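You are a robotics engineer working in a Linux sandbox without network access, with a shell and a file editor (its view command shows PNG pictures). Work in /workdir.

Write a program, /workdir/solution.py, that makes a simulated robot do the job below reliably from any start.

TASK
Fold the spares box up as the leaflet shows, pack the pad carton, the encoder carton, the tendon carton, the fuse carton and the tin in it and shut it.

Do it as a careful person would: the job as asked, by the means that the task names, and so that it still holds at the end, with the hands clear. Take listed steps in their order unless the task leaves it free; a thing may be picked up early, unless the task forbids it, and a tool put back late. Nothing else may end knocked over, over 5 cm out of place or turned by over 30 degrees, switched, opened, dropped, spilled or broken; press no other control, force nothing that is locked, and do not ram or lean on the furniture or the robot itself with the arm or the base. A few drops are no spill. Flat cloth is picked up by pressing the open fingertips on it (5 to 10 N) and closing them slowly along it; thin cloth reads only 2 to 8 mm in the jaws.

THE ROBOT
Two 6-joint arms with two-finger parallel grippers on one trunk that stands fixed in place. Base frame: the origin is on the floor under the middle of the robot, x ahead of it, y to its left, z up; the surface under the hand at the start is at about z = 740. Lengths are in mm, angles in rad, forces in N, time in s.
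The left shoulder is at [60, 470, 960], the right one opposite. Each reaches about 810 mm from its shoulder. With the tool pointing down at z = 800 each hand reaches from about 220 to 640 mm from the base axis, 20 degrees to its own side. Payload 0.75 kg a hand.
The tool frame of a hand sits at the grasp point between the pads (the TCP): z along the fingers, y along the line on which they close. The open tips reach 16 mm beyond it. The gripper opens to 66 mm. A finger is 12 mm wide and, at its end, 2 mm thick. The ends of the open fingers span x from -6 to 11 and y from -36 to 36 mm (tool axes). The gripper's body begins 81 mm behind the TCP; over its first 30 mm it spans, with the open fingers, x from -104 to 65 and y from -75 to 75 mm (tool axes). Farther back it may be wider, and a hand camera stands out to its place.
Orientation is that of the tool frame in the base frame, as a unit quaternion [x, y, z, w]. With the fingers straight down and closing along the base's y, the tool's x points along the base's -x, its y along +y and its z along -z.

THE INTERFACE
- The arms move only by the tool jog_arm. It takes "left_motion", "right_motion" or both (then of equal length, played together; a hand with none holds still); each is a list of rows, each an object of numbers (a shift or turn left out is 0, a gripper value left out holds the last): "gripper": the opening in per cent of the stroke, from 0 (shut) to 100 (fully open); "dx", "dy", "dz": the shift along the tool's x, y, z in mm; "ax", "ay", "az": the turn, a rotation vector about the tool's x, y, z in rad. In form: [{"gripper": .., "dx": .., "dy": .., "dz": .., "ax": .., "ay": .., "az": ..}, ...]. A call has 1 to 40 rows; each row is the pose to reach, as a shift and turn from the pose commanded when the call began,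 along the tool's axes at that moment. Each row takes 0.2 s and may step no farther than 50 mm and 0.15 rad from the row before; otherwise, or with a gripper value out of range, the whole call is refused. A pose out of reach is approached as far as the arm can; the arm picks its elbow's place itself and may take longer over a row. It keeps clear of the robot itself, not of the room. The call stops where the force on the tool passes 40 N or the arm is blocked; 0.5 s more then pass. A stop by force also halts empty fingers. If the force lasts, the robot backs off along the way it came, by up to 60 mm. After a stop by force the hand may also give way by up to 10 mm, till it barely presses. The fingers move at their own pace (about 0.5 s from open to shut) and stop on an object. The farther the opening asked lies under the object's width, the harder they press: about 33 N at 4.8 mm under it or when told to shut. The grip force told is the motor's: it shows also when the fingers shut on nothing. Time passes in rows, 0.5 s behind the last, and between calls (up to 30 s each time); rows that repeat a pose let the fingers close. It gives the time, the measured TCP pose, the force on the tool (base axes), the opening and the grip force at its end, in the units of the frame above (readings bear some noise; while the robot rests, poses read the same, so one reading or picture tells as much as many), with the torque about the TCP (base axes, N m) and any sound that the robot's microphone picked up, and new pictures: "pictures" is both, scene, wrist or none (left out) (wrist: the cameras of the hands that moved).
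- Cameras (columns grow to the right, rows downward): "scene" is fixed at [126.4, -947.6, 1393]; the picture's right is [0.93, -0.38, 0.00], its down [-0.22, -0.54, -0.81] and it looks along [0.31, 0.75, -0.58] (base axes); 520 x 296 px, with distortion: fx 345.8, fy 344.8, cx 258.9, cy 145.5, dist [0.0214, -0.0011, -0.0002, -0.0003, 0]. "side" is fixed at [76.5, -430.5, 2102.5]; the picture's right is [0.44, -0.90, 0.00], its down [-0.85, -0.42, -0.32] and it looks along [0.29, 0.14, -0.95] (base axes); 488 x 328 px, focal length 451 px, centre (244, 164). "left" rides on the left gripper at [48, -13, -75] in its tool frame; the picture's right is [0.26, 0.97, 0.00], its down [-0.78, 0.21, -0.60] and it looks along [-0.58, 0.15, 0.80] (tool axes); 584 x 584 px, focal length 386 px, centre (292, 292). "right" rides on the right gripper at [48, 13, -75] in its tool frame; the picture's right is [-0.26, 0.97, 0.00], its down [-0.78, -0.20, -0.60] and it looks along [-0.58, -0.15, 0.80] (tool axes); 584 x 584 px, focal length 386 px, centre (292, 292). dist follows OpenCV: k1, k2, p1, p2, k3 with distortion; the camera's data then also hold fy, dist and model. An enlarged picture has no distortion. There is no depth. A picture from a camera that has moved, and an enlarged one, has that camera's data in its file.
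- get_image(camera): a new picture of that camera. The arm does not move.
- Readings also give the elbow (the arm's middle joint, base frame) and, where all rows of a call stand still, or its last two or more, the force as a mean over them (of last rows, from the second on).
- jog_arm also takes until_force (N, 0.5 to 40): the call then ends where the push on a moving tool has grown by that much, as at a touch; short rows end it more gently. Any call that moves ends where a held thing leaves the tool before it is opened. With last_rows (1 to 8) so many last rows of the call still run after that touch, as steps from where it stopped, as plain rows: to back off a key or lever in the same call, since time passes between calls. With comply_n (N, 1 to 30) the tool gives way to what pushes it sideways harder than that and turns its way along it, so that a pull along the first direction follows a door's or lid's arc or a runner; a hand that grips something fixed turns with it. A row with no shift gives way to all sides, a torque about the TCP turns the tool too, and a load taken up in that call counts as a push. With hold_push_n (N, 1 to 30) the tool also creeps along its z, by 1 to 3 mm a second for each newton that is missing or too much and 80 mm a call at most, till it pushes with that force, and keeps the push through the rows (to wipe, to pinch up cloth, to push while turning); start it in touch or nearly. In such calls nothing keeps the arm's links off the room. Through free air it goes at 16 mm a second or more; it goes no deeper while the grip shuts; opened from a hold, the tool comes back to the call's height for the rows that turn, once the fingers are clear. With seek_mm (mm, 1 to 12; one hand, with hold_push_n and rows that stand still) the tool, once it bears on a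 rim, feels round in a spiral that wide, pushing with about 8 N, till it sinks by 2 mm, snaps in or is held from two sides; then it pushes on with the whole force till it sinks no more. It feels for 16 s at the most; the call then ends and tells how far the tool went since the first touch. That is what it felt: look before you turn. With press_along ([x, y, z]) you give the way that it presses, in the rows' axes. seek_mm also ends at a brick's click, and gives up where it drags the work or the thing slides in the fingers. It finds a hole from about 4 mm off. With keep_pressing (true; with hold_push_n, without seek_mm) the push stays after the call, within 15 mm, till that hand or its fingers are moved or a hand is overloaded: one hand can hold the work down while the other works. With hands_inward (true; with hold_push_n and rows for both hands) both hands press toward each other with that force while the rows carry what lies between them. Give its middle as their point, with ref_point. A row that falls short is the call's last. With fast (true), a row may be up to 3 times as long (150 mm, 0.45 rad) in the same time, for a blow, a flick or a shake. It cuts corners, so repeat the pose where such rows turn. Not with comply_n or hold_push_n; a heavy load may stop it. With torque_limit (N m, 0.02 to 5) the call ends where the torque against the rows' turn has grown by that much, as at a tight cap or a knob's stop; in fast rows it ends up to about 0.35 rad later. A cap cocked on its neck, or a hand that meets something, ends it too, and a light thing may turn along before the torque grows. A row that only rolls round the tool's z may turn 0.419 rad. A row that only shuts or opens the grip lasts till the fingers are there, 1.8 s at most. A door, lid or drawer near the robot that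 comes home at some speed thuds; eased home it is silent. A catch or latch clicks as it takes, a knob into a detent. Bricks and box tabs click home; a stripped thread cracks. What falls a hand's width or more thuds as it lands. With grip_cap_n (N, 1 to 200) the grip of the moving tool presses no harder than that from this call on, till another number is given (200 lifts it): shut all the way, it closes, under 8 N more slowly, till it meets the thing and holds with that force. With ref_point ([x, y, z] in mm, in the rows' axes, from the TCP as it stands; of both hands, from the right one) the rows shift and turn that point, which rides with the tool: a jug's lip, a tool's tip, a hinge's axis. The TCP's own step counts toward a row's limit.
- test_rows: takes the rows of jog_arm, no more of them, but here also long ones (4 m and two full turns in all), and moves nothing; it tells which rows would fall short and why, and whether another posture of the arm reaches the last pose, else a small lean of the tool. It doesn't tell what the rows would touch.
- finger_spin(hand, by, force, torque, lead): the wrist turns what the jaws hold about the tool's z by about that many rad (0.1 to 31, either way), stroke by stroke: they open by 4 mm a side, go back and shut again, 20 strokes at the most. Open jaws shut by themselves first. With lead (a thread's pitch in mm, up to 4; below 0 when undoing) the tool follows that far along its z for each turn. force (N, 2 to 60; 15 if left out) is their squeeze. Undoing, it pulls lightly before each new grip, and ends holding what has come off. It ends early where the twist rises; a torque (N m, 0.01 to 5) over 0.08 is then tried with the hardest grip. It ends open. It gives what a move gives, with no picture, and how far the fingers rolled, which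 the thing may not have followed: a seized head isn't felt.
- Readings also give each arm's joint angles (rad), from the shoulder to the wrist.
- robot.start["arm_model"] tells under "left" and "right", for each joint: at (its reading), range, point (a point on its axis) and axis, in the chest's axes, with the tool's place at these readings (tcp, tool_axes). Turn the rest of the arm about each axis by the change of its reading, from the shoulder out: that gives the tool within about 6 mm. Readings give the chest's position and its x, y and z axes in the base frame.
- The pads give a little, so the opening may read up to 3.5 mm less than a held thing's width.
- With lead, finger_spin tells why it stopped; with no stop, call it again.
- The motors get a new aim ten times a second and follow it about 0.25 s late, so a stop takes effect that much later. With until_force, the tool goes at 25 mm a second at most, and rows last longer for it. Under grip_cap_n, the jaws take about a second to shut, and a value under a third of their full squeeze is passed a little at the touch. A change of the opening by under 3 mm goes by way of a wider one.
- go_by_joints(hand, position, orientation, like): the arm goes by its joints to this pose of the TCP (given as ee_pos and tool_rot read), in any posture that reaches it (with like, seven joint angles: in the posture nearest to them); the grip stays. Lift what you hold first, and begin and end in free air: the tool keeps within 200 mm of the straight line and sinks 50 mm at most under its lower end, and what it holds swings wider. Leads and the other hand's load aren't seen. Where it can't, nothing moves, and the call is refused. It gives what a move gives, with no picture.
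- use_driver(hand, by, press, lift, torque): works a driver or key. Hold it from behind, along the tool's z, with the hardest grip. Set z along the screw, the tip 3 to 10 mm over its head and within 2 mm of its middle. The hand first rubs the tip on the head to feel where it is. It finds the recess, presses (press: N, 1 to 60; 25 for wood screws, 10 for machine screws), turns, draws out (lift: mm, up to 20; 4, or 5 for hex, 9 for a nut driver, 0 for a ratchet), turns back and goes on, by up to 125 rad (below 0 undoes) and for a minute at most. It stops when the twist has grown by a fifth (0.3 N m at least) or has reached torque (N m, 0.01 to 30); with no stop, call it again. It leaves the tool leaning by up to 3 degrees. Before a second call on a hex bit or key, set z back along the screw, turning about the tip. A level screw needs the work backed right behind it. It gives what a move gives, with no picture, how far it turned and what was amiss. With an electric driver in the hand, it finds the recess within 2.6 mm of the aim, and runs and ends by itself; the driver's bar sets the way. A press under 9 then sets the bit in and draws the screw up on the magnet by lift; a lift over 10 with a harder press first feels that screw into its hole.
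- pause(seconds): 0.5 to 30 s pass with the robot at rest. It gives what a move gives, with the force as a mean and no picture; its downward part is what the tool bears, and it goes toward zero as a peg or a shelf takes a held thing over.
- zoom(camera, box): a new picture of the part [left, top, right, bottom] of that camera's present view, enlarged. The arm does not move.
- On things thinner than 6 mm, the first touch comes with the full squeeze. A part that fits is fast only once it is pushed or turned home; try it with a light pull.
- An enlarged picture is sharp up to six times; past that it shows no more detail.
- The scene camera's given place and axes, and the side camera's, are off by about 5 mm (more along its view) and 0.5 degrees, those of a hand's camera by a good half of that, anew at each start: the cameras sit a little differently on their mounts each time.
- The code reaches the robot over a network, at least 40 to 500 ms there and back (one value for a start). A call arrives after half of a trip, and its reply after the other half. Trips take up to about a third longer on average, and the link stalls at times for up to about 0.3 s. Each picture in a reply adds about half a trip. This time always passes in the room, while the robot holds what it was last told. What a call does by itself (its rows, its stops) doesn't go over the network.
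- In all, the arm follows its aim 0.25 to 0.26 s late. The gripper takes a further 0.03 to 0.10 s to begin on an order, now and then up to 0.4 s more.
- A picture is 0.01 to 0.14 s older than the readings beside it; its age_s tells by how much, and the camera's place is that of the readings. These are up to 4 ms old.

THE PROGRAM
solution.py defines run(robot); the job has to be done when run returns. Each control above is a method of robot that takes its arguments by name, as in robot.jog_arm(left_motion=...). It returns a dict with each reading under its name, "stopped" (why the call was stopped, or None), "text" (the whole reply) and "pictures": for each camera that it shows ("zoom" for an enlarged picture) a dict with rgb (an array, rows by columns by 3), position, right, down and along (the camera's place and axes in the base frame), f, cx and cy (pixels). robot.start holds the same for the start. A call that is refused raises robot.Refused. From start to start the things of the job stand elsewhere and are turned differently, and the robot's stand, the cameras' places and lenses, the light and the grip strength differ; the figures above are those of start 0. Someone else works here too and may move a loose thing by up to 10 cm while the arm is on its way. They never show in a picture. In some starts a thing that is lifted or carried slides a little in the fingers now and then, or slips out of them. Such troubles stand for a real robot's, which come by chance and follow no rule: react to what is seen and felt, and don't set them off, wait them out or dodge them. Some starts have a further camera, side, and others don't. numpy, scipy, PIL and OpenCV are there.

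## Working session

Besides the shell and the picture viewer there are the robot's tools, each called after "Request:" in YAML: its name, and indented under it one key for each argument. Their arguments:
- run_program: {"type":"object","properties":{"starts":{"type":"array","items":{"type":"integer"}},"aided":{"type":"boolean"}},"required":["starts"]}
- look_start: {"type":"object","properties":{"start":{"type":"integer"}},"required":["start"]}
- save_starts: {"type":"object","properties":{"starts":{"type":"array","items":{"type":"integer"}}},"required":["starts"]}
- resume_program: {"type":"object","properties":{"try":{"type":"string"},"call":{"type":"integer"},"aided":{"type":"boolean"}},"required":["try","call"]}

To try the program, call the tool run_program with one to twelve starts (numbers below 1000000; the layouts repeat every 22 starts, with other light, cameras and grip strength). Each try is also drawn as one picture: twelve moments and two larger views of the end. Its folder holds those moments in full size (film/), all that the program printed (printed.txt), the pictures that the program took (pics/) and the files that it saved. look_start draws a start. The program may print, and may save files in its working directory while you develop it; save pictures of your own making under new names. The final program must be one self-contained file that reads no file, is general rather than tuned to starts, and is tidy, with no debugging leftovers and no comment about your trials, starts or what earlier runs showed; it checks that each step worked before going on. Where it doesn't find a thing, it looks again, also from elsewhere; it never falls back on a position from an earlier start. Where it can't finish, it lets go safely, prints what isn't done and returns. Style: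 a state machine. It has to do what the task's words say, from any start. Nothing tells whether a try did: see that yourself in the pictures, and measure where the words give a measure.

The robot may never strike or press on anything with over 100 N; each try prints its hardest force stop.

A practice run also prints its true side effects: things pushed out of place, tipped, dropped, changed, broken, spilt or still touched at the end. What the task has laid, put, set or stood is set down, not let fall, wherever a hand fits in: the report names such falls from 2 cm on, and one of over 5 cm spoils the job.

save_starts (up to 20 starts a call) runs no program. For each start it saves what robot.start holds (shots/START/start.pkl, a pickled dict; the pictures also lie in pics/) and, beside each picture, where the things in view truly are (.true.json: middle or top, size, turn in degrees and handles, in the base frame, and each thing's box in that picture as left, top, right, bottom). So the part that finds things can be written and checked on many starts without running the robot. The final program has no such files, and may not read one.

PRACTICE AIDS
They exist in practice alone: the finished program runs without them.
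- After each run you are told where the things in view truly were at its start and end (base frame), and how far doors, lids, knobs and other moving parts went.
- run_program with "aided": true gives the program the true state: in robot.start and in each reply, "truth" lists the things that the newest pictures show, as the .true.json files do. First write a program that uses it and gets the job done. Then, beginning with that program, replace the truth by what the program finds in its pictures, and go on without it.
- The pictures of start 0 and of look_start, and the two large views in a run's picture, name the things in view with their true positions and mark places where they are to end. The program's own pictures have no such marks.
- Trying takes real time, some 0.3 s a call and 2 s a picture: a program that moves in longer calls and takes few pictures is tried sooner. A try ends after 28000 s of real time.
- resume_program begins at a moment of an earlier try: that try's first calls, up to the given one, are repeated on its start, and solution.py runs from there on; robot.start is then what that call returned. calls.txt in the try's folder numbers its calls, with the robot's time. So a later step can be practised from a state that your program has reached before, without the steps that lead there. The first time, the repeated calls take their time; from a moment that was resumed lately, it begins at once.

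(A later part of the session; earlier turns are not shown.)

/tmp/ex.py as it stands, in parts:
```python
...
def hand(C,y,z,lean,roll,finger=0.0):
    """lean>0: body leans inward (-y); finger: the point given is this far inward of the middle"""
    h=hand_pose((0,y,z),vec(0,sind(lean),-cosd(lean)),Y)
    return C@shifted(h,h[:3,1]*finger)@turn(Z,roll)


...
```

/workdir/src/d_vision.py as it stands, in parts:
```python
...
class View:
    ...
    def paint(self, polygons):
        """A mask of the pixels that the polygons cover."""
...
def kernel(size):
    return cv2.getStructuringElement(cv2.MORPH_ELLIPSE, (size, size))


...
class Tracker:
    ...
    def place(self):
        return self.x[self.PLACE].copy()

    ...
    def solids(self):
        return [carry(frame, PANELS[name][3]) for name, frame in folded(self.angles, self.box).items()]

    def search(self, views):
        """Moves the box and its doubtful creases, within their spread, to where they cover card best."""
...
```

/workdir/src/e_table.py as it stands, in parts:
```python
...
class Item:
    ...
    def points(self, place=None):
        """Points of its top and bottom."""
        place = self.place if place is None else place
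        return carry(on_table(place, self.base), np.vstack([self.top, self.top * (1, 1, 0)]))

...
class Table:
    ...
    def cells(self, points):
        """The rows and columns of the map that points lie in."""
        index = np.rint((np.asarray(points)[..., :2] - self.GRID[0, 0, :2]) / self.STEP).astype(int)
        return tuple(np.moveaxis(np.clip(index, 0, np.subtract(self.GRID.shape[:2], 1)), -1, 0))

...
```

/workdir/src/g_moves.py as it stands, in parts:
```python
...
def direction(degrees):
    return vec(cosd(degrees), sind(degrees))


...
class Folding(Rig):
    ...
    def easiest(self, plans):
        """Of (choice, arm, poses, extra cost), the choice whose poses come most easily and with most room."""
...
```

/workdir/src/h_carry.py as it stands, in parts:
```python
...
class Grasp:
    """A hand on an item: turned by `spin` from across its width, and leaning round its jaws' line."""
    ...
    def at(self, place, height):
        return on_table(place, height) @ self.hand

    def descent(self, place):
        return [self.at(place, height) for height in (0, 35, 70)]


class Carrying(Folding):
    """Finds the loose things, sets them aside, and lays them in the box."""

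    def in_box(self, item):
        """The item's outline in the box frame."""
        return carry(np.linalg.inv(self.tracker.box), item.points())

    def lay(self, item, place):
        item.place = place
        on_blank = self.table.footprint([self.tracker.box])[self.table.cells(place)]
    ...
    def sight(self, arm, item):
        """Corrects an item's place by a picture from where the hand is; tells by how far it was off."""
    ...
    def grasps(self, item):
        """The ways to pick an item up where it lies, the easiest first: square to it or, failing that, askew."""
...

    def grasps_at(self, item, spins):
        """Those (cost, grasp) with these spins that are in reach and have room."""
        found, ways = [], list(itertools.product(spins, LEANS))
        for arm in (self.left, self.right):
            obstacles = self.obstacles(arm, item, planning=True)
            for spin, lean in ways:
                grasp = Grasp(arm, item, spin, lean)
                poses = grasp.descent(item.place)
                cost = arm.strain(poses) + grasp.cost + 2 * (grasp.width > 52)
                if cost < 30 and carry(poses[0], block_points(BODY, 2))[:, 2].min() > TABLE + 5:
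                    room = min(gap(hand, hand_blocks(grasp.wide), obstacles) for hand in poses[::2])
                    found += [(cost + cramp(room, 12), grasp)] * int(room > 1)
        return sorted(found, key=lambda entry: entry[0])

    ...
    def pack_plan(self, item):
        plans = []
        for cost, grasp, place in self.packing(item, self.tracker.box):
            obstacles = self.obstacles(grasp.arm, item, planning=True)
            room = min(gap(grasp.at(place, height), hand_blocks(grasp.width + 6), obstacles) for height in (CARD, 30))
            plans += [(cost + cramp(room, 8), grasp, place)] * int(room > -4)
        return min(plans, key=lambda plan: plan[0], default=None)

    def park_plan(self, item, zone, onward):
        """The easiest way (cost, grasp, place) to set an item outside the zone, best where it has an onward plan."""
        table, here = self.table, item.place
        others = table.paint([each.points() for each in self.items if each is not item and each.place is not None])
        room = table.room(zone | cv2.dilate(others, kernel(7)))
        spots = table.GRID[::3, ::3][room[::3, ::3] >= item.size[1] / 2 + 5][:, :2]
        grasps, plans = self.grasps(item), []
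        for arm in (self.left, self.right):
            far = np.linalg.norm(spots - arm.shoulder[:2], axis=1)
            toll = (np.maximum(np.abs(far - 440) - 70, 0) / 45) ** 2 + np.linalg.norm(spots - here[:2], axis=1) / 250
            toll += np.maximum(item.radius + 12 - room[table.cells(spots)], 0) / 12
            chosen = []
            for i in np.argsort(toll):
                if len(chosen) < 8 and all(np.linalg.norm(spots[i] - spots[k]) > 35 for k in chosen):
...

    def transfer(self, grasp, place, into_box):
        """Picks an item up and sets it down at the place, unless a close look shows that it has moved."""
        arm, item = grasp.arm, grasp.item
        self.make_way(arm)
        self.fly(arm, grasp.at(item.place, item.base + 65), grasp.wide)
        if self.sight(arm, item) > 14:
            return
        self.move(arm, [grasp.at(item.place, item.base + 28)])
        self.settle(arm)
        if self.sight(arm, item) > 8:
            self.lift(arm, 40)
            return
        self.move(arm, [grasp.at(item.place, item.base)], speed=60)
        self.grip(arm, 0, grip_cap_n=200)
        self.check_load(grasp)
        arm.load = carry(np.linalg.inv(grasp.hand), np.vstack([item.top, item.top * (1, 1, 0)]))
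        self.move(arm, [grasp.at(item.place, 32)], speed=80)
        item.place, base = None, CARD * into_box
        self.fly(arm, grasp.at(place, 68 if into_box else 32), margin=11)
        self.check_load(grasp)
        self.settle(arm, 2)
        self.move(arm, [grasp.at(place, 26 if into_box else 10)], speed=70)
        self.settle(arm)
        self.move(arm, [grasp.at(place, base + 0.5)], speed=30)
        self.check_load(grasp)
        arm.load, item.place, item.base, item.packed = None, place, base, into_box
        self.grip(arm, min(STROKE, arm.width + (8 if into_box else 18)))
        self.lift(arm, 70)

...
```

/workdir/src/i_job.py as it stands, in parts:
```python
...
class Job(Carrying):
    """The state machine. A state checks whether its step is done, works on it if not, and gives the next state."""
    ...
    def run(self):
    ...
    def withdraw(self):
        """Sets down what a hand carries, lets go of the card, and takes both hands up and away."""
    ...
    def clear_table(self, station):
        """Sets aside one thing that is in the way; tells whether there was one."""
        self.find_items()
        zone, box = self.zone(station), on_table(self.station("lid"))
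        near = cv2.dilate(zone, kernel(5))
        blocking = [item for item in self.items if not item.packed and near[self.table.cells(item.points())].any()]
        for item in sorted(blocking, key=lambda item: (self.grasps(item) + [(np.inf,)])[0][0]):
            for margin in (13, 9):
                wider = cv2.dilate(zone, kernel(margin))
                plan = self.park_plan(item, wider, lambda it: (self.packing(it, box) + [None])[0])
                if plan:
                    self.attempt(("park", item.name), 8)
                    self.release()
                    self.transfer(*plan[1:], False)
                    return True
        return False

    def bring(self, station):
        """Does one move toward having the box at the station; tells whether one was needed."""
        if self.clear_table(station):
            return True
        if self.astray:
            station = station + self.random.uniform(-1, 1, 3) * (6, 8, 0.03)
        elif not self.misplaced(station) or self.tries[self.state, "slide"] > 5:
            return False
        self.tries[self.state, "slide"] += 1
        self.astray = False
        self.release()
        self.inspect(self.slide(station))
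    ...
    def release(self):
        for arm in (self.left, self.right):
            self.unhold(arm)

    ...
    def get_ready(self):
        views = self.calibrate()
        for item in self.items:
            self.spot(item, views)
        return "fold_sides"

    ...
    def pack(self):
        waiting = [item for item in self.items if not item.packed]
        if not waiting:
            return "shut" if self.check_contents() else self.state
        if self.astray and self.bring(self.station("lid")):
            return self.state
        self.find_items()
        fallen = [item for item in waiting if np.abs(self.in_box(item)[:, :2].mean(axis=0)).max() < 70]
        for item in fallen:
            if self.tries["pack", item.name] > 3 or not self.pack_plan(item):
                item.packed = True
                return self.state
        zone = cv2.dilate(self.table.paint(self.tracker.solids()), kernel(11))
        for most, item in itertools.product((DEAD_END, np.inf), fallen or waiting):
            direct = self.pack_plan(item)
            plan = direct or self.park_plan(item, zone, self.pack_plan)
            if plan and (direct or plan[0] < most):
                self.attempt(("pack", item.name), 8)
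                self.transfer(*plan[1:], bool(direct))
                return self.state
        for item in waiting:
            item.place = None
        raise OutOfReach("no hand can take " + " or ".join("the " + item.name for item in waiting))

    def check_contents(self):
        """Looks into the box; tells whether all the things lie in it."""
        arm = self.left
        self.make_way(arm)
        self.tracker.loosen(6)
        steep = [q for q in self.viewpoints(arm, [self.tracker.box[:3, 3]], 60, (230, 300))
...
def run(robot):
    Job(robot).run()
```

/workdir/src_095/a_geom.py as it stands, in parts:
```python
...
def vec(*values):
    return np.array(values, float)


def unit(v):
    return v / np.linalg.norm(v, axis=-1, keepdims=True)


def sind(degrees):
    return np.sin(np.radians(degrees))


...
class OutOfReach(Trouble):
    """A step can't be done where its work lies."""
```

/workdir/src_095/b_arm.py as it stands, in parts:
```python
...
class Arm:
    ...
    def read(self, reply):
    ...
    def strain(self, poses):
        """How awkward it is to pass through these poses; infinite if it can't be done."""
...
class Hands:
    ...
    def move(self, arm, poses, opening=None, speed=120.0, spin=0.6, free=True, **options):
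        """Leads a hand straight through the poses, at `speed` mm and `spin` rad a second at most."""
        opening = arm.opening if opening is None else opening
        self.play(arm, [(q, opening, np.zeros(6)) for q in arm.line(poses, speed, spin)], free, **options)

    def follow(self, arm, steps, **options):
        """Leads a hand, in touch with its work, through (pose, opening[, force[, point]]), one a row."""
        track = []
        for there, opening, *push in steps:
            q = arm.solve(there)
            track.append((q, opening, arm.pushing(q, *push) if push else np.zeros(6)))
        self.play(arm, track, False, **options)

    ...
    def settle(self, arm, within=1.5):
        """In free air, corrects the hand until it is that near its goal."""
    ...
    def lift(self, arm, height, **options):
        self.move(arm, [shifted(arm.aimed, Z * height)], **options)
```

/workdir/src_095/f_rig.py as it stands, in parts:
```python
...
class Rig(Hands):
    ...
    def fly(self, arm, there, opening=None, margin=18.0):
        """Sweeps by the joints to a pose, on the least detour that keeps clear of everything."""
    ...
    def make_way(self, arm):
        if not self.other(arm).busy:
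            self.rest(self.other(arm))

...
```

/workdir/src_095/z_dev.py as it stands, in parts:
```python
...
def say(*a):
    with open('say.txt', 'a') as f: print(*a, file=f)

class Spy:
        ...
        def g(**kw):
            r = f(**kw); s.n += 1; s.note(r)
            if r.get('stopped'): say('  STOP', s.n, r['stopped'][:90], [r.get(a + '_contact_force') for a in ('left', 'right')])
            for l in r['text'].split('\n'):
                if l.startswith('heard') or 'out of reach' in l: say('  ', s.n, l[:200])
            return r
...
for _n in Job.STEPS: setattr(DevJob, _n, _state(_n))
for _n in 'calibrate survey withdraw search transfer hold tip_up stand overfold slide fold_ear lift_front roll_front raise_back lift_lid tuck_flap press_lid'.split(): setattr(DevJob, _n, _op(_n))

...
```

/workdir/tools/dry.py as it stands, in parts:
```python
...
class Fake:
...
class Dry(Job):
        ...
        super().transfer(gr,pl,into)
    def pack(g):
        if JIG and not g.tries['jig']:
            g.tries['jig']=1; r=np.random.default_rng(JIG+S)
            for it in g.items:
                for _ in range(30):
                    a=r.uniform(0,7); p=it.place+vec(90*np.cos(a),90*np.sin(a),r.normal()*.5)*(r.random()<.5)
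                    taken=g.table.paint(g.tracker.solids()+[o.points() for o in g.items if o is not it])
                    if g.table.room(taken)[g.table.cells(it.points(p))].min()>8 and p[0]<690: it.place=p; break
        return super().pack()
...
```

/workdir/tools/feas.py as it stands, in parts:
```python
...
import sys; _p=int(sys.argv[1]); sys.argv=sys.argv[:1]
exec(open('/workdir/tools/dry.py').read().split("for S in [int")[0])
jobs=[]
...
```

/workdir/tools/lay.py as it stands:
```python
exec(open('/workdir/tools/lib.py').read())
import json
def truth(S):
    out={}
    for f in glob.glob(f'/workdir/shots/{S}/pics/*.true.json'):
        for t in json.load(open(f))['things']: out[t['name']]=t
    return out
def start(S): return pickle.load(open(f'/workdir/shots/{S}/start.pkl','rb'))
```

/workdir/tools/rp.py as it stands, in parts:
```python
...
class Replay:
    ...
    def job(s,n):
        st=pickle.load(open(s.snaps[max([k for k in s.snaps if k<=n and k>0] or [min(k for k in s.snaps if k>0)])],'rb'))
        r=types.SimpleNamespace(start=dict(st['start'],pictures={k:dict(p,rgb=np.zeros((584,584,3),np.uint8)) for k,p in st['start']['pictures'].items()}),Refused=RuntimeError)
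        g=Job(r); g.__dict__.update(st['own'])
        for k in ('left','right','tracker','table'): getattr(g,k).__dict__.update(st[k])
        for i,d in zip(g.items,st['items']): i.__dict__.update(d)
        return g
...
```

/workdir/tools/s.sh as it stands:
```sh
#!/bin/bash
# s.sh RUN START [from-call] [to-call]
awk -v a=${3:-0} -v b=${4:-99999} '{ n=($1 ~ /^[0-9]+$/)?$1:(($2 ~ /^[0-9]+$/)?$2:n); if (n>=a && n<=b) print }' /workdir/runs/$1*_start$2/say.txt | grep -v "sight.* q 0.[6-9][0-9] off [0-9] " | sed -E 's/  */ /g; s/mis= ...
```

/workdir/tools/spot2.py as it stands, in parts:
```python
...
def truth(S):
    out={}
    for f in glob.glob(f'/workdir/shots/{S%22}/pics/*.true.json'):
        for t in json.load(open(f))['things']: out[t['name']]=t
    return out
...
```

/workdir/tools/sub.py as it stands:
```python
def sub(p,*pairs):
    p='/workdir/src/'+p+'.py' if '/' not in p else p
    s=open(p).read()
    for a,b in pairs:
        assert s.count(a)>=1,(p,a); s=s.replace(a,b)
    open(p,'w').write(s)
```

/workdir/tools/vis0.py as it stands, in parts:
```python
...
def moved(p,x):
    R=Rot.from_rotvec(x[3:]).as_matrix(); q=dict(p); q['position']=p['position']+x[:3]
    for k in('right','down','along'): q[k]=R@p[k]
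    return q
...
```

```bash
cd /workdir; export OMP_NUM_THREADS=1 OPENBLAS_NUM_THREADS=1; cp -r src src_096; cat > /tmp/e.py <<'E'
exec(open('/workdir/tools/sub.py').read())
sub('h_carry',
('''class Carrying(Folding):
''','''class Touch(Grasp):
    """A hand with its fingertips on an item's top."""

    def __init__(self, arm, item, spin, lean):
        super().__init__(arm, item, spin, lean)
        self.width, self.wide = 12, 50
        self.hand[:3, 3] = Z * (item.size[2] + 5 * abs(sind(lean)))


class Carrying(Folding):
'''),
('def grasps_at(self, item, spins):','def grasps_at(self, item, spins, kind=Grasp):'),
('grasp = Grasp(arm, item, spin, lean)','grasp = kind(arm, item, spin, lean)'),
('''        others = table.paint([each.points() for each in self.items if each is not item and each.place is not None])
        room = table.room(zone | cv2.dilate(others, kernel(7)))
''','''        room = table.room(zone | cv2.dilate(self.others(item), kernel(7)))
'''),
('''    def park_plan(self''','''    def others(self, item):
        """The cells that the other items take."""
        return self.table.paint([each.points() for each in self.items if each is not item and each.place is not None])

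    def park_plan(self'''),
('''    def transfer(self, grasp, place, into_box):
        """Picks an item up and sets it down at the place, unless a close look shows that it has moved."""
        arm, item = grasp.arm, grasp.item
        self.make_way(arm)
        self.fly(arm, grasp.at(item.place, item.base + 65), grasp.wide)
        if self.sight(arm, item) > 14:
            return
        self.move(arm, [grasp.at(item.place, item.base + 28)])
        self.settle(arm)
        if self.sight(arm, item) > 8:
            self.lift(arm, 40)
            return
''','''    def drag_plan(self, item):
        """The easiest way (touch, place) to draw an item over the table to where a hand can take it."""
        here, plans = item.place, []
        touches = self.grasps_at(item, range(0, 360, 30), Touch)[:10]
        room = self.table.room(self.table.paint(self.tracker.solids()) | self.others(item))
        for distance, heading in itertools.product((30, 55, 85, 120), range(0, 360, 30)):
            way = distance * vec(*direction(heading), 0)
            edges = [room[self.table.cells(item.points(here + way * share))].min() for share in np.linspace(0, 1, 6)]
            if touches and edges[-1] >= 8 and min(edges) >= min(edges[0], 5):
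                item.place = here + way
                onward = self.pack_plan(item) or next(((cost + 12,) for cost, _ in self.grasps(item)), None)
                item.place = here
                plans += [((touch, here + way), touch.arm, [touch.at(here, 0)] + touch.descent(here + way),
                           cost + onward[0] + distance / 25) for cost, touch in touches if onward]
        return self.easiest(plans)

    def reach_for(self, grasp):
        """Brings a hand close over an item; tells whether close looks show that it has not moved."""
        arm, item = grasp.arm, grasp.item
        self.make_way(arm)
        self.fly(arm, grasp.at(item.place, item.base + 65), grasp.wide)
        if self.sight(arm, item) > 14:
            return False
        self.move(arm, [grasp.at(item.place, item.base + 28)])
        self.settle(arm)
        if self.sight(arm, item) > 8:
            self.lift(arm, 40)
            return False
        return True

    def drag(self, touch, place):
        """Presses lightly on an item's top and draws it to the place."""
        arm, item = touch.arm, touch.item
        if not self.reach_for(touch):
            return
        here, way = item.place, (place - item.place) * (1, 1, 0)

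        def pressing(share, lift, force, pull=0.0):
            return touch.at(here + way * share, item.base + lift), touch.width, unit(way) * pull - Z * force

        self.move(arm, [pressing(0, 9, 0)[0]], touch.width, speed=40)
        self.follow(arm, [pressing(0, lift, force) for lift, force in ((5, 0), (2, 0), (0, 2), (0, 5), (0, 5))]
                    + [pressing(share, 0, 5, 2.5) for share in np.linspace(0, 1, 20)]
                    + [pressing(1, lift, force) for lift, force in ((0, 5), (0, 2), (2, 0), (6, 0))])
        item.place = here + way
        self.move(arm, [pressing(1, lift, 0)[0] for lift in (20, 55)], touch.wide)
        self.sight(arm, item)

    def transfer(self, grasp, place, into_box):
        """Picks an item up and sets it down at the place."""
        arm, item = grasp.arm, grasp.item
        if not self.reach_for(grasp):
            return
'''))
sub('i_job',
('''        for item in waiting:
            item.place = None
        raise OutOfReach(''','''        for item in waiting:
            if self.tries["drag", item.name] <= 2 * self.tries["pack"] + 1:
                self.tries["drag", item.name] += 1
                with contextlib.suppress(OutOfReach):
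                    self.drag(*self.drag_plan(item))
                    return self.state
        for item in waiting:
            item.place = None
        raise OutOfReach('''))
sub('z_dev',('search transfer hold','search transfer drag hold'))
E
python3 /tmp/e.py
cat > /tmp/a.py <<'E'
exec(open('/workdir/tools/rp.py').read().split("if __name__")[0])
import time
for s,n,i in ((151,560,0),(142,625,3)):
    R=Replay('096',s); k=min(k for k in R.snaps if k>=n); g=R.job(k); it=g.items[i]; print(k,it.place,g.table.front)
    if it.place is None: it.place=vec(230,176,np.radians(-87)) if s==151 else vec(588,-17,1.3)
    t=time.time(); T,p=g.drag_plan(it); print(T.arm.name,np.degrees(T.spin),T.cost*15,p,time.time()-t); it.place=p; print(g.pack_plan(it))
E
python3 /tmp/a.py
cat > ex/a.py <<'E'
def experiment(g):
    g.get_ready(); g.state='pack'
    for it,lean in zip(g.items,(0,28,-43,43,20)):
        if it.place is None: g.search(it)
        try:
            T,p=g.drag_plan(it)
            ts=[t for c,t in g.grasps_at(it,range(0,360,30),Touch) if abs(t.cost*15-abs(lean))<1 and t.arm.strain(t.descent(p))<30]
            T=ts[0] if ts else T
            a=it.place.copy(); g.drag(T,p); say('DRAG',it.name,a*(1,1,57.3),'->',p[:2],'seen',it.place*(1,1,57.3),'true',g.robot.truth[it.name]['centre'],g.robot.truth[it.name].get('tilt'))
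        except Trouble as e: say('T',e); g.withdraw()
    g.withdraw()
E
./b ex/a.py
```

```text
569 [232.  176.    1.6] 200.0
left 270.0 20.0 [262.  176.    1.6] 3.0970582962036133
(np.float64(7.508590987000856), <__main__.Grasp object at 0x7f8f3d08d350>, array([348.8, -83.6,  -4.7]))
633 [588.  -17.    1.3] 195.0
left 239.99999999999997 43.0 [630.5  56.6   1.3] 5.327078819274902
None
2535 lines
```

Request:
run_program:
  starts: [151,142]
  aided: true

```text
start 151: the program ran to its end; ended at 179 s after 82 calls; force stops 0; side effects: none; picture: runs/097_start151/film.png
truly, at the start (base frame, mm): spares box middle [444.0, -112.0, 741.0], turned -169.0 degrees; pad carton middle [274.0, 191.0, 749.0], turned -86.0 degrees; spares box inside top [444.0, -114.0, 743.0], turned -169.0 degrees; encoder carton middle [431.0, 142.0, 750.0], turned -111.0 degrees; tendon carton middle [523.0, 132.0, 749.0], turned -149.0 degrees; fuse carton middle [433.0, 221.0, 749.0], turned 100.0 degrees; tin middle [617.0, 96.0, 749.0], turned 91.0 degrees; spares box right front ear middle [318.0, -22.0, 741.0], turned to -0.0 degrees (shut 90.0, open 0.0); spares box right side middle [339.0, -132.0, 741.0], turned to -0.0 degrees (shut 90.0, open 0.0); spares box front wall middle [423.0, -2.0, 741.0], turned to -0.0 degrees (shut 90.0, open 0.0); spares box wall top middle [418.0, 26.0, 741.0], turned to -0.0 degrees (shut 90.0, open 0.0); spares box inner wall middle [413.0, 54.0, 741.0], turned to -0.0 degrees (shut 90.0, open 0.0); spares box right back ear middle [359.0, -242.0, 741.0], turned to 0.0 degrees (shut 90.0, open 0.0); spares box back wall middle [465.0, -223.0, 741.0], turned to -0.0 degrees (shut 90.0, open 0.0); spares box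 left front ear middle [528.0, 18.0, 741.0], turned to -0.0 degrees (shut 90.0, open 0.0); spares box left side middle [549.0, -93.0, 741.0], turned to -0.0 degrees (shut 90.0, open 0.0)
truly, at the end (base frame, mm): spares box middle [444.0, -112.0, 741.0], turned -169.0 degrees; pad carton middle [262.0, 167.0, 749.0], turned -86.0 degrees; spares box inside top [444.0, -114.0, 743.0], turned -169.0 degrees; encoder carton middle [408.0, 128.0, 750.0], turned -111.0 degrees; tendon carton middle [519.0, 156.0, 749.0], turned -150.0 degrees; fuse carton middle [409.0, 242.0, 749.0], turned 100.0 degrees; tin middle [601.0, 75.0, 749.0], turned 91.0 degrees; spares box right lid wing middle [390.0, -349.0, 741.0], turned to 0.0 degrees (shut 90.0, open 0.0); spares box right back ear middle [359.0, -242.0, 741.0], turned to 0.0 degrees (shut 90.0, open 0.0); spares box lid middle [484.0, -328.0, 741.0], turned to 0.0 degrees (shut 90.0, open 0.0); spares box lid flap middle [503.0, -428.0, 741.0], turned to 0.0 degrees (shut 90.0, open 0.0); spares box back wall middle [465.0, -223.0, 741.0], turned to -0.0 degrees (shut 90.0, open 0.0); spares box left lid wing middle [580.0, -313.0, 741.0], turned to 0.0 degrees (shut 90.0, open 0.0); tennis ball middle [469.0, -657.0, 777.0], turned -57.0 degrees; spares box right side middle [339.0, -132.0, 741.0], turned to -0.0 degrees (shut 90.0, open 0.0); small white tray middle [469.0, -657.0, 751.0], turned -57.0 degrees
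truly, parts that move: spares box right front ear turns from 90 (shut) to 0 (open) degrees: -0 at the start, -0 to -0 on the way, -0 at the end; spares box right side turns from 90 (shut) to 0 (open) degrees: -0 at the start, -0 to -0 on the way, -0 at the end; spares box front wall turns from 90 (shut) to 0 (open) degrees: -0 at the start, -0 to -0 on the way, -0 at the end; spares box wall top turns from 90 (shut) to 0 (open) degrees: -0 at the start, -0 to -0 on the way, -0 at the end; spares box inner wall turns from 90 (shut) to 0 (open) degrees: -0 at the start, -0 to -0 on the way, -0 at the end; spares box right back ear turns from 90 (shut) to 0 (open) degrees: 0 at the start, 0 to 0 on the way, 0 at the end; spares box back wall turns from 90 (shut) to 0 (open) degrees: -0 at the start, -0 to -0 on the way, -0 at the end; spares box left front ear turns from 90 (shut) to 0 (open) degrees: -0 at the start, -0 to -0 on the way, -0 at the end

start 142: the program ran to its end; ended at 185 s after 78 calls; force stops 0; side effects: none; picture: runs/097_start142/film.png
truly, at the start (base frame, mm): spares box middle [396.0, -192.0, 742.0], turned 177.0 degrees; pad carton middle [521.0, 144.0, 749.0], turned 28.0 degrees; spares box inside top [396.0, -193.0, 743.0], turned 177.0 degrees; encoder carton middle [545.0, 33.0, 750.0], turned 103.0 degrees; tendon carton middle [413.0, 146.0, 749.0], turned 61.0 degrees; fuse carton middle [420.0, 72.0, 749.0], turned -86.0 degrees; tin middle [311.0, 68.0, 749.0], turned 23.0 degrees; spares box right front ear middle [296.0, -73.0, 742.0], turned to -0.0 degrees (shut 90.0, open 0.0); spares box right side middle [289.0, -185.0, 742.0], turned to -0.0 degrees (shut 90.0, open 0.0); spares box front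 wall middle [403.0, -80.0, 742.0], turned to -0.0 degrees (shut 90.0, open 0.0); spares box wall top middle [405.0, -51.0, 742.0], turned to -0.0 degrees (shut 90.0, open 0.0); spares box inner wall middle [407.0, -22.0, 742.0], turned to 0.0 degrees (shut 90.0, open 0.0); spares box left front ear middle [510.0, -86.0, 742.0], turned to -0.0 degrees (shut 90.0, open 0.0); spares box right back ear middle [283.0, -297.0, 742.0], turned to -0.0 degrees (shut 90.0, open 0.0); spares box left side middle [503.0, -198.0, 742.0], turned to -0.0 degrees (shut 90.0, open 0.0); spares box back wall middle [389.0, -304.0, 742.0], turned to -0.1 degrees (shut 90.0, open 0.0)
truly, at the end (base frame, mm): spares box middle [396.0, -192.0, 742.0], turned 177.0 degrees; pad carton middle [499.0, 156.0, 749.0], turned 28.0 degrees; spares box inside top [396.0, -193.0, 743.0], turned 177.0 degrees; encoder carton middle [521.0, 36.0, 750.0], turned 103.0 degrees; tendon carton middle [364.0, 148.0, 749.0], turned 62.0 degrees; fuse carton middle [433.0, 129.0, 749.0], turned -86.0 degrees; tin middle [299.0, 42.0, 749.0], turned 23.0 degrees; spares box lid middle [383.0, -411.0, 741.0], turned to 0.1 degrees (shut 90.0, open 0.0); spares box right lid wing middle [286.0, -408.0, 741.0], turned to 0.0 degrees (shut 90.0, open 0.0); spares box back wall middle [389.0, -304.0, 742.0], turned to -0.1 degrees (shut 90.0, open 0.0); spares box right back ear middle [283.0, -297.0, 742.0], turned to -0.0 degrees (shut 90.0, open 0.0); spares box lid flap middle [377.0, -513.0, 741.0], turned to -0.0 degrees (shut 90.0, open 0.0); spares box left lid wing middle [479.0, -420.0, 741.0], turned to 0.0 degrees (shut 90.0, open 0.0); spares box left back ear middle [496.0, -310.0, 742.0],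 turned to -0.0 degrees (shut 90.0, open 0.0); spares box right side middle [289.0, -185.0, 742.0], turned to -0.0 degrees (shut 90.0, open 0.0); tennis ball middle [521.0, -620.0, 777.0], turned -119.0 degrees
truly, parts that move: spares box right front ear turns from 90 (shut) to 0 (open) degrees: -0 at the start, -0 to -0 on the way, -0 at the end; spares box right side turns from 90 (shut) to 0 (open) degrees: -0 at the start, -0 to -0 on the way, -0 at the end; spares box front wall turns from 90 (shut) to 0 (open) degrees: -0 at the start, -0 to -0 on the way, -0 at the end; spares box wall top turns from 90 (shut) to 0 (open) degrees: -0 at the start, -0 to -0 on the way, -0 at the end; spares box inner wall turns from 90 (shut) to 0 (open) degrees: 0 at the start, 0 to 0 on the way, 0 at the end; spares box left front ear turns from 90 (shut) to 0 (open) degrees: -0 at the start, -0 to -0 on the way, -0 at the end; spares box right back ear turns from 90 (shut) to 0 (open) degrees: -0 at the start, -0 to -0 on the way, -0 at the end; spares box left side turns from 90 (shut) to 0 (open) degrees: -0 at the start, -0 to -0 on the way, -0 at the end
```

```bash
cd /workdir; for s in 151 142; do grep -E "DRAG|drag|^T |TROUBLE|STOP|Error|END" runs/097_start$s/say.txt | cut -c1-170; done
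```

```text
31 t=72 pack drag l pad carton lean 0 [260.  165.    1.6]
DRAG pad carton [275.  191.   92.8] -> [260. 165.] seen [261.8 166.8  93.5] true [262.0, 167.0, 749.0] 0
42 t=93 pack drag l encoder carton lean 28 [405.  125.    1.2]
DRAG encoder carton [431.  140.   68.8] -> [405. 125.] seen [406.8 126.8  68.8] true [408.0, 128.0, 750.0] 0
52 t=113 pack drag l tendon carton lean 43 [522.  161.    0.5]
DRAG tendon carton [522.  131.   30.9] -> [522. 161.] seen [518.4 154.4  31.6] true [519.0, 156.0, 749.0] 0
63 t=137 pack drag l fuse carton lean 43 [409.  241.    1.6]
DRAG fuse carton [435.  226.   89.4] -> [409. 241.] seen [407.8 239.8  99. ] true [409.0, 242.0, 749.0] 0
71 t=152 pack drag l tin lean 36 [598.  68.   0.]
DRAG tin [613.  94.   0.] -> [598.  68.] seen [599.8  72.8   0. ] true [601.0, 75.0, 749.0] 0
END 82 pack t=179 real=279 cpu=28 box [ 443.7 -113.1   10.6] err [-0.3 -1.1 -0.4] 
31 t=79 pack drag l pad carton lean 0 [494.  158.    0.5]
DRAG pad carton [520.  143.   27.5] -> [494. 158.] seen [495.8 156.8  27.5] true [499.0, 156.0, 749.0] 0
42 t=104 pack drag l encoder carton lean 28 [513.   34.    1.8]
DRAG encoder carton [543.   34.  103.1] -> [513.  34.] seen [517.8  37.6 104.5] true [521.0, 36.0, 750.0] 0
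53 t=125 pack drag l tendon carton lean 43 [358.  145.    1.1]
DRAG tendon carton [413.  145.   61.9] -> [358. 145.] seen [361.  148.   60.5] true [364.0, 148.0, 749.0] 0
63 t=144 pack drag l fuse carton lean 43 [403.   48.    1.7]
DRAG fuse carton [418.   74.   99.7] -> [403.  48.] seen [430.6 130.4  93.5] true [433.0, 129.0, 749.0] 0
68 t=152 pack drag l tin lean 20 [294.  40.   0.]
DRAG tin [309.  66.   0.] -> [294.  40.] seen [295.8  41.8   0. ] true [299.0, 42.0, 749.0] 0
END 78 pack t=185 real=286 cpu=32 box [ 394.  -190.6   -3.6] err [-2.   1.4 -0.6] 
```

```bash
cd /workdir; export OMP_NUM_THREADS=1 OPENBLAS_NUM_THREADS=1; cat > /tmp/e.py <<'E'
exec(open('/workdir/tools/sub.py').read())
sub('h_carry',
('''to where a hand can take it."""
        here, plans = item.place, []''','''to where a hand can take it, if any."""
        here, plans = item.place, []'''),
('''        return self.easiest(plans)
''','''        with contextlib.suppress(OutOfReach):
            return self.easiest(plans)
'''))
sub('i_job',
('''        for item in waiting:
            if self.tries["drag", item.name] <= 2 * self.tries["pack"] + 1:
                self.tries["drag", item.name] += 1
                with contextlib.suppress(OutOfReach):
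                    self.drag(*self.drag_plan(item))
                    return self.state
''','''        if self.draw_near(waiting, 3 + self.tries["pack"]):
            return self.state
'''),
('''                    self.transfer(*plan[1:], False)
                    return True
        return False
''','''                    self.transfer(*plan[1:], False)
                    return True
        return self.draw_near([item for item in blocking if not item.base and not self.grasps(item)], 2)

    def draw_near(self, items, limit):
        """Drags one of these things, which no hand can take, to a better place; tells whether it could."""
        for item in items:
            plan = self.tries["drag", item.name] < limit and self.drag_plan(item)
            if plan:
                self.tries["drag", item.name] += 1
                self.release()
                self.drag(*plan)
                return True
        return False
'''))
sub('/workdir/tools/dry.py',("    def pack(g):","    def drag(g,t,pl):\n        g.odd.append(f'DRAG {g.state} {t.item.name[:3]} {t.arm.name[0]} {np.round(t.item.place[:2])}->{np.round(pl[:2])}'); super().drag(t,pl)\n    def pack(g):"))
E
python3 /tmp/e.py; cat tools/dryall.sh; F='s/  */ /g; s/(s\+|s-|e\+\+|e\+-|e-\+|e--)=(8|9|10|7)[0-9.]+(~[0-9]+)?(\([0-9]+\))? //g'; echo; W=230 tools/s.sh 096 143 318 333 | sed -E "$F" | tail -14;  W=230 tools/s.sh 096 152 412 420 | sed -E "$F"; W=230 tools/s.sh 096 144 458 467 | sed -E "$F"; W=230 tools/s.sh 096 133 612 632 | sed -E "$F" | grep look
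```

```text
#!/bin/bash
cd /workdir; export OMP_NUM_THREADS=1 OPENBLAS_NUM_THREADS=1
(python3 tools/dry.py 0 1 2 3 4 5 6 7 8 9 10 > out/d1.txt &  python3 tools/dry.py 11 12 13 14 15 16 17 18 19 20 21 > out/d2.txt; wait); cat out/d1.txt out/d2.txt | cut -c1-260 | uniq | grep -v "^Not done" | sed 's/The box is folded, packed and shut./OK/' | paste -sd' ' | sed 's/== /\n/g'

 326 l at [20.6 77.3 46.1] d [0.6 0.3 1.5] w=58.3/57 g=1.4 | inner=52.8 rim=19.9 front=91.4 [365, -38]
 F [-0.3 -1.2 -1.3]
 327 l at [20.9 72. 42.] d [0.9 -0.7 1.2] w=49.7/49 g=1.2 | inner=62.2 rim=25.2 front=92.7 [365, -38]
 F [-0.5 -1. -1.4]
 328 l at [20.9 70.9 43.6] d [0.9 -2. 6.1] w=44.5/44 g=2.8 | inner=65.3 rim=24.6 front=92.8 [365, -38]
 F [0.1 -1.8 -2.9]
 329 l at [21.5 69.6 45.7] d [1.5 -3.7 10.9] w=40.7/40 g=2.4 | inner=66.2 rim=25 front=92.7 [365, -38]
 F [1.1 -3.2 -5.8]
 330 l at [21.9 69.1 47.1] d [1.9 -4.3 15.] w=36.5/36 g=4.2 | inner=70.6 rim=23.8 front=92.4 [365, -38]
 F [1.6 -3.3 -6.]
 STOP 331 stopped in row 1 (left hand): the force on the tool passed its limit at 40 N (the readings [[1.5, -1.6, 0], [-3.4, -4.1, 3.7]]
 331 l at [22.4 69.4 44.9] d [0. 0. 0.] w=50.6/34 g=0.2 | inner=70.1 rim=23.8 front=92.2 [365, -38]
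 TROUBLE 331 roll_front stopped in row 1 (left hand): the force on the tool passed its limit at 40 N (the readings are from after the stop); the commanded pose is now the measured one
331 t=728 front withdraw
 412 r free at [-75.8 -212.4 85.] d [2.2 2.6 2.9] w=55.1/55 g=0 | w-=65 [385, -41]
 414 look r box [381.8 -41.5 -0.9] err [-3.2 -0.5 0.1] front=89 rim=78 inner=102 w-=64
414 t=827 lid_flaps overfold ('wing', -1) 162
 stance r w- -235 0 
 415 r free at [-70.2 -234.1 85.1] d [0.3 0.9 -1.1] w=66.1/66 g=0 | w-=65 [385, -41]
 416 look r mis=[208] box [382.5 -41.8 -1.2] err [-2.5 -0.8 -0.2] front=89 rim=78 inner=102 w-=66
 417 r free at [-71.5 -234.6 14.6] d [-1.1 0.4 -1.5] w=66.1/66 g=0.1 | w-=65 [385, -41]
 418 r at [-50.7 -235. 6.6] d [-4.4 0. 0.3] w=18.6/19 g=0 | w-=160 [383, -41]
 STOP 419 stopped in row 8 (right hand): the force on the tool passed its limit at 40 N (the reading [[0.2, -0.3, -0.4], [-7.3, -3.9, 2.8]]
 419 r at [-62.6 -233.9 14.5] d [0. 0. 0.] w=52.7/66 g=0.2 | w-=90 [389, -39]
 TROUBLE 419 overfold stopped in row 8 (right hand): the force on the tool passed its limit at 40 N (the readings are from after the stop); the commanded pose is now the measured one
419 t=843 lid_flaps withdraw
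 458 r free at [-89.1 -215.2 81.1] d [1.2 -0.2 1.1] w=65.7/66 g=0.1 | w-=30 [383, -36]
 459 look r mis=[135] box [387.3 -40.4 -1.7] err [4.3 -4.4 -0.7] front=89 rim=78 inner=102 w-=30
 460 r free at [-92.2 -217.1 15.] d [-1.9 -2.1 1.] w=65.7/66 g=0 | w-=30 [383, -36]
 461 r free at [-87.6 -212.8 14.5] d [2.7 2.2 0.5] w=65.7/66 g=0.1 | w-=30 [383, -36]
 462 r free at [-90.9 -216.1 13.1] d [-0.6 -1.1 -0.9] w=65.7/66 g=0.1 | w-=30 [383, -36]
 463 r free at [-91.2 -215.5 3.8] d [-0.9 -0.5 -0.2] w=65.7/66 g=0 | w-=30 [383, -36]
 464 r at [-74.2 -211.3 27.3] d [2.2 3.7 0.9] w=5.7/0 g=13.3 | w-=71 [394, -32]
 465 r at [-73.5 -210.6 27.5] d [2.9 4.4 1.2] w=7.7/7 g=0.1 | w-=36 [404, -29]
 466 r at [-73.3 -210.9 27.5] d [3.1 4.1 1.2] w=0.3/0 g=17.4 | w-=33 [406, -28]
 TROUBLE 466 stand the right hand has not got the card
466 t=896 lid_flaps withdraw
 618 look l box [381.3 -26.4 -0.8] err [-3.7 -7.4 0.2] front=89 rim=78 inner=102 back=90(87) lid=83(86) flap=54(91) w+=92 w-=90
 620 look l mis=[5095] box [381.1 -23.6 -0.7] err [-3.9 -4.6 0.3] front=89 rim=78 inner=102 back=86 lid=62~4(87) flap=60~6(91) w+=92 w-=90
 TROUBLE 620 tuck_flap the box does not look as it should
 630 look srl mis=[166, 0, 0] box [380. -21.9 -0.8] err [-5. -2.9 0.2] front=89 rim=78 inner=102(100) back=87 lid=86(87) flap=74(91) w+=89~5 w-=79(89)
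 632 look r box [380. -21.9 -0.8] err [-5. -2.9 0.2] front=89 rim=78 inner=102 back=87 lid=86 flap=74(91) w+=89~5 w-=79
```

```bash
cd /workdir; export OMP_NUM_THREADS=1 OPENBLAS_NUM_THREADS=1; (JIG=1 python3 tools/dry.py 0 1 2 3 4 5 6 7 8 9 10 > /tmp/d1.txt 2>&1 &  JIG=1 python3 tools/dry.py 11 12 13 14 15 16 17 18 19 20 21 > /tmp/d2.txt 2>&1; wait); cat /tmp/d1.txt /tmp/d2.txt | tr -d '\n' | sed 's/== /\n/g; s/The box is folded, packed and shut./ok/g' | sed -E 's/(tip_up|stand|overfold|slide|fold_ear|roll_front|lift_lid|tuck_flap|raise_back|lift_front|hold)[^;]*;?//g' | cut -c1-220
```

```text
0 ok   t=1020 cpu=16 moves=11   
1 ok   t=966 cpu=17 moves=8 
2 ok   t=970 cpu=16 moves=9 
3 ok   t=958 cpu=15 moves=8 
4 ok   t=919 cpu=14 moves=6   
5 ok   t=987 cpu=20 moves=8 
6 ok   t=1004 cpu=19 moves=9 
7 ok   t=952 cpu=19 moves=8 
8 ok   t=1012 cpu=16 moves=9 
9 ok   t=973 cpu=14 moves=9 
10 ok   t=1026 cpu=20 moves=11 
11 ok   t=958 cpu=18 moves=8 
12 ok   t=979 cpu=16 moves=8 
13 ok   t=992 cpu=17 moves=9 
14 ok   t=988 cpu=16 moves=9 
15 ok   t=990 cpu=15 moves=10 
16 ok   t=924 cpu=14 moves=6 
17 ok   t=925 cpu=15 moves=6 
18 Trouble with the packing: no hand can take the encoder carton or the tin.^^^^^^^^^^^^^^  File "/workdir/src/i_job.py", line 132, in bring    if self.clear_table(station):       ~~~~~~~~~~~~~~~~^^^^^^^^^  File "/workdi
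19 ok   t=1011 cpu=26 moves=10 DRAG pack tin l [635.   8.]->[678.  81.]
20 ok   t=998 cpu=23 moves=10 
21 ok   t=946 cpu=19 moves=7 
```

```bash
cd /workdir; export OMP_NUM_THREADS=1 OPENBLAS_NUM_THREADS=1; grep -A14 "== 18" /tmp/d2.txt | cut -c1-200;  JIG=1 python3 tools/dry.py -v 18 2>&1 | grep -E "lean|Trouble" | cut -c1-120; JIG=1 python3 tools/dry.py -v 19 2>&1 | grep -E "lean|Trouble" | cut -c1-120; W=230 tools/s.sh 096 133 618 652 | grep -E "t=|look" | sed -E 's/  */ /g' | cut -c1-200
```

```text
== 18 Trouble with the packing: no hand can take the encoder carton or the tin.
^^^^^^^^^^^^^^
  File "/workdir/src/i_job.py", line 132, in bring
    if self.clear_table(station):
       ~~~~~~~~~~~~~~~~^^^^^^^^^
  File "/workdir/src/i_job.py", line 104, in clear_table
    self.find_items()
    ~~~~~~~~~~~~~~~^^
  File "/workdir/src/i_job.py", line 100, in find_items
    self.search(item)
    ~~~~~~~~~~~^^^^^^
  File "/workdir/src/h_carry.py", line 89, in search
    if self.spot(item, [self.view()]):
                        ~~~~~~~~~^^
  File "/workdir/src/f_rig.py", line 77, in view
== 18    fus l lean 0 [299. 157.]->[285. 220.] cost 0
   pad r lean 36 [453.  40.]->[ 570. -410.] cost 1
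   ten l lean 43 [578.  31.]->[630.  40.] cost 5
   pad r lean 10 [ 482. -392.]->[363. -82.] cost 0
   ten l lean 43 [630.  40.]->[465. 145.] cost 3
   ten l lean 0 [465. 145.]->[364.  -9.] cost 2
   fus l lean 10 [302. 132.]->[426.   1.] cost 2
Trouble with the packing: no hand can take the encoder carton or the tin.
== 19    pad l lean 0 [274. 191.]->[510. 235.] cost 0
   enc l lean 0 [431. 142.]->[360. 250.] cost 0
   ten l lean 20 [523. 132.]->[585. 265.] cost 1
   pad l lean 28 [510. 235.]->[351. -82.] cost 1
   enc l lean 36 [270. 250.]->[412. -92.] cost 4
   ten l lean 36 [658. 212.]->[480. 250.] cost 3
   ten l lean 0 [480. 250.]->[352.  -9.] cost 2
   fus l lean 10 [399. 138.]->[414.   1.] cost 1
   tin l lean 49 [678.  81.]->[495. 190.] cost 4
   tin l lean 28 [495. 190.]->[413. -41.] cost 1
 618 look l box [381.3 -26.4 -0.8] err [-3.7 -7.4 0.2] front=89 rim=78 inner=102 back=90(87) lid=83(86) flap=54(91) s+=89 w+=92 s-=89 w-=90
618 t=1148 shut tuck_flap 26
 620 look l mis=[5095] box [381.1 -23.6 -0.7] err [-3.9 -4.6 0.3] front=89 rim=78 inner=102 back=86 lid=62~4(87) flap=60~6(91) s+=89 w+=92 s-=89 w-=90
 TROUBLE 620 tuck_flap the box does not look as it should
620 t=1151 shut withdraw
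624 t=1160 shut survey
 630 look srl mis=[166, 0, 0] box [380. -21.9 -0.8] err [-5. -2.9 0.2] front=89 rim=78 inner=102(100) back=87 lid=86(87) flap=74(91) s+=89 w+=89~5 s-=89 w-=79(89)
 632 look r box [380. -21.9 -0.8] err [-5. -2.9 0.2] front=89 rim=78 inner=102 back=87 lid=86 flap=74(91) s+=89 w+=89~5 s-=89 w-=79
 633 look r box [380. -21.9 -0.8] err [-5. -2.9 0.2] front=89 rim=78 inner=102 back=87 lid=86 flap=74(91) s+=89 w+=89~5 s-=89 w-=79
 634 look r box [380. -21.9 -0.8] err [-5. -2.9 0.2] front=89 rim=78 inner=102 back=87 lid=86 flap=74(91) s+=89 w+=89~5 s-=89 w-=79
634 t=1182 shut press_lid
639 t=1196 shut survey
 646 look srl mis=[62, 0, 0] box [379.4 -21.5 -0.6] err [-4.6 -2.5 -0.6] front=89 rim=78 inner=102 back=87 lid=90(94) flap=89~6 s+=89 w+=79~5 s-=89 w-=79(89)
 648 look l box [379.3 -21.6 -0.7] err [-4.7 -2.6 -0.7] front=89 rim=78 inner=102 back=87 lid=90(94) flap=89~6(86) s+=89 w+=79~5(92) s-=89 w-=79
 649 look l box [379.2 -21.6 -0.7] err [-4.8 -2.6 -0.7] front=89 rim=78 inner=102 back=87 lid=90(94) flap=89~6(86) s+=89 w+=79~5(92) s-=89 w-=79
 650 look l box [379.1 -21.6 -0.7] err [-4.9 -2.6 -0.7] front=89 rim=78 inner=102 back=87 lid=90(94) flap=89~6(86) s+=89 w+=79~5(92) s-=89 w-=79
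650 t=1218 None withdraw
END 651 None t=1224 real=2880 cpu=66 box [379.1 -21.6 -0.7] err [-4.9 -2.6 -0.7] front=89 rim=78 inner=102(100) back=87 lid=90 flap=89~6 s+=89 w+=79~5 s-=89 w-=79
```

```bash
cd /workdir; export OMP_NUM_THREADS=1 OPENBLAS_NUM_THREADS=1; cat > /tmp/a.py <<'E'
import sys; sys.argv=['x']; import os; os.environ['JIG']='1'
src=open('/workdir/tools/dry.py').read().split("for S in [int")[0]; exec(src)
S=18; g=Dry(Fake(S)); g.T=truth(S); g.odd=[]; g.moves=0; g.op=''
old=Job.draw_near
def dn(s,items,limit):
    for it in items:
        ts=s.grasps_at(it,range(0,360,30),Touch); print(s.state,it.name,it.place,len(ts),[(round(c),t.arm.name[0],round(t.cost*15)) for c,t in ts[:4]],s.drag_plan(it))
    if s.state=='pack':
        print(s.table.foot[::10])
        it=items[0]
        for y in range(-400,401,50):
            row=''
            for x in range(200,760,20):
                it.place=vec(x,y,1.0); s.items=[it]; s.table.clutter=np.zeros((0,3)); s.tracker.x[:2]=(2000,0); s.table.foot[:]=900
                row+='G' if s.grasps(it) else 't' if s.grasps_at(it,range(0,360,30),Touch) else '.'
            print('%5d'%y,row)
        raise SystemExit
    return old(s,items,limit)
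Job.draw_near=dn
g.run()
E
python3 /tmp/a.py; grep -h "sight" runs/09[56]_start*/say.txt | grep -E "off ([4-9][0-9]|1[0-9][0-9])" | cut -c1-80 | awk '{$1=""; print}' | head -40
```

```text
pack encoder carton [521.97  26.63  -2.43] 0 [] None
pack tin [685.37  29.65   0.19] 0 [] None
[900. 900. 900. 900. 900. 785. 725. 690. 760. 675. 665. 660. 655. 655. 645. 900. 900. 900. 900. 900. 900. 900. 900. 900. 900. 900.]
 -400 tGGGGGGGGGGGGGGGGGGGGGGGGGGG
 -350 tGGGGGGGGGGGGGGGGGGGGGGGGGGG
 -300 tGGGGGGGGGGGGGGGGGGGGGGGGGGG
 -250 tGGGGGGGGGGGGGGGGGGGGGGGGGGG
 -200 tGGGGGGGGGGGGGGGGGGGGGGGGGGt
 -150 tGGGGGGGGGGGGGGGGGGGGGGGGGt.
 -100 tGGGGGGGGGGGGGGGGGGGGGGGGt..
  -50 tGGGGGGGGGGGGGGGGGGGGGGt....
    0 tGGGGGGGGGGGGGGGGGGGGt......
   50 tGGGGGGGGGGGGGGGGGGGGGGt....
  100 tGGGGGGGGGGGGGGGGGGGGGGGGt..
  150 tGGGGGGGGGGGGGGGGGGGGGGGGGt.
  200 tGGGGGGGGGGGGGGGGGGGGGGGGGGt
  250 tGGGGGGGGGGGGGGGGGGGGGGGGGGG
  300 tGGGGGGGGGGGGGGGGGGGGGGGGGGG
  350 tGGGGGGGGGGGGGGGGGGGGGGGGGGG
  400 tGGGGGGGGGGGGGGGGGGGGGGGGGGG
 sight encoder carton [498. 213.2 204.8] q 0.75 off 78 err [ 5. -3.8] -2
 sight encoder carton [489.8 277.4 -5.4] q 0.68 off 81 err [-3.2 -4.6] -1
 sight fuse carton [407.4 126.8 93.5] q 0.79 off 56 err [ 1.4 -6.2] -0
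 sight encoder carton [325. 143.6 19.3] q 0.54 off 52 err [-2. -4.4] 1
 sight encoder carton [335. 205. 208.9] q 0.91 off 89 err [ 2. -1.] -0
 sight pad carton [229.8 176.8 93.5] q 0.52 off 58 err [-0.2 0.8] 1
 sight encoder carton [443. 118.2 72.9] q 0.91 off 61 err [-4. -0.8] -0
```

```bash
cd /workdir; export OMP_NUM_THREADS=1 OPENBLAS_NUM_THREADS=1; for d in runs/096_start*; do grep -v "held thing" $d/say.txt | awk '/ t=.* (stand|slide) /{name=$4 $5 $6; f=1; n=0; s=""} f&&/ [lr]  +at /{match($0,/w=[0-9.]+\/[0-9]+ g=[0-9.]+/); w=substr($0,RSTART,RLENGTH); split(w,a,/[=\/]/); if(n==0&&a[2]<=4.5){f=0} else {s=s" | "w; n++; if(n==4){print name s; f=0}}}'; done; sed -n '/def pack(self)/,/def check_contents/p' src/i_job.py
```

```text
slide[385.-42. | w=8.0/0 g=3.8 | w=10.0/9 g=2.0 | w=1.8/0 g=33.4 | w=2.1/0 g=32.7
standflap105 | w=7.1/0 g=6.3 | w=12.7/8 g=1.4 | w=2.0/0 g=33.2 | w=1.9/0 g=33.1
standflap105 | w=6.4/0 g=5.2 | w=11.6/7 g=1.7 | w=6.8/0 g=6.1 | w=7.5/0 g=7.2
standflap105 | w=6.4/0 g=5.6 | w=6.4/7 g=7.0 | w=6.1/0 g=6.2 | w=5.9/0 g=5.4
stand('wing',-1) | w=7.6/0 g=5.3 | w=5.0/9 g=9.3 | w=2.4/0 g=17.3 | w=2.3/0 g=17.2
standflap105 | w=7.5/0 g=6.1 | w=8.5/8 g=3.0 | w=1.6/0 g=33.0 | w=1.5/0 g=33.4
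slide[392.-42. | w=4.6/0 g=3.3 | w=6.0/6 g=2.5 | w=6.0/0 g=2.6 | w=6.9/0 g=4.5
standflap105 | w=7.2/0 g=4.4 | w=8.4/8 g=5.2 | w=7.7/0 g=5.1 | w=7.0/0 g=3.9
stand('wing',1) | w=6.9/0 g=8.8 | w=10.6/8 g=5.8 | w=7.0/0 g=27.8 | w=1.9/0 g=33.2
standflap105 | w=6.5/0 g=5.6 | w=4.7/8 g=11.4 | w=1.8/0 g=33.0 | w=1.8/0 g=32.9
stand('side',-1) | w=4.7/0 g=6.6 | w=6.6/6 g=4.3 | w=6.6/0 g=4.0 | w=6.9/0 g=4.1
slide[397.1-43.3 | w=6.4/0 g=3.3 | w=7.8/7 g=2.0 | w=2.9/0 g=16.4 | w=2.5/0 g=16.8
    def pack(self):
        waiting = [item for item in self.items if not item.packed]
        if not waiting:
            return "shut" if self.check_contents() else self.state
        if self.astray and self.bring(self.station("lid")):
            return self.state
        self.find_items()
        fallen = [item for item in waiting if np.abs(self.in_box(item)[:, :2].mean(axis=0)).max() < 70]
        for item in fallen:
            if self.tries["pack", item.name] > 3 or not self.pack_plan(item):
                item.packed = True
                return self.state
        zone = cv2.dilate(self.table.paint(self.tracker.solids()), kernel(11))
        for most, item in itertools.product((DEAD_END, np.inf), fallen or waiting):
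            direct = self.pack_plan(item)
            plan = direct or self.park_plan(item, zone, self.pack_plan)
            if plan and (direct or plan[0] < most):
                self.attempt(("pack", item.name), 8)
                self.transfer(*plan[1:], bool(direct))
                return self.state
        if self.draw_near(waiting, 3 + self.tries["pack"]):
            return self.state
        for item in waiting:
            item.place = None
        raise OutOfReach("no hand can take " + " or ".join("the " + item.name for item in waiting))

    def check_contents(self):
```

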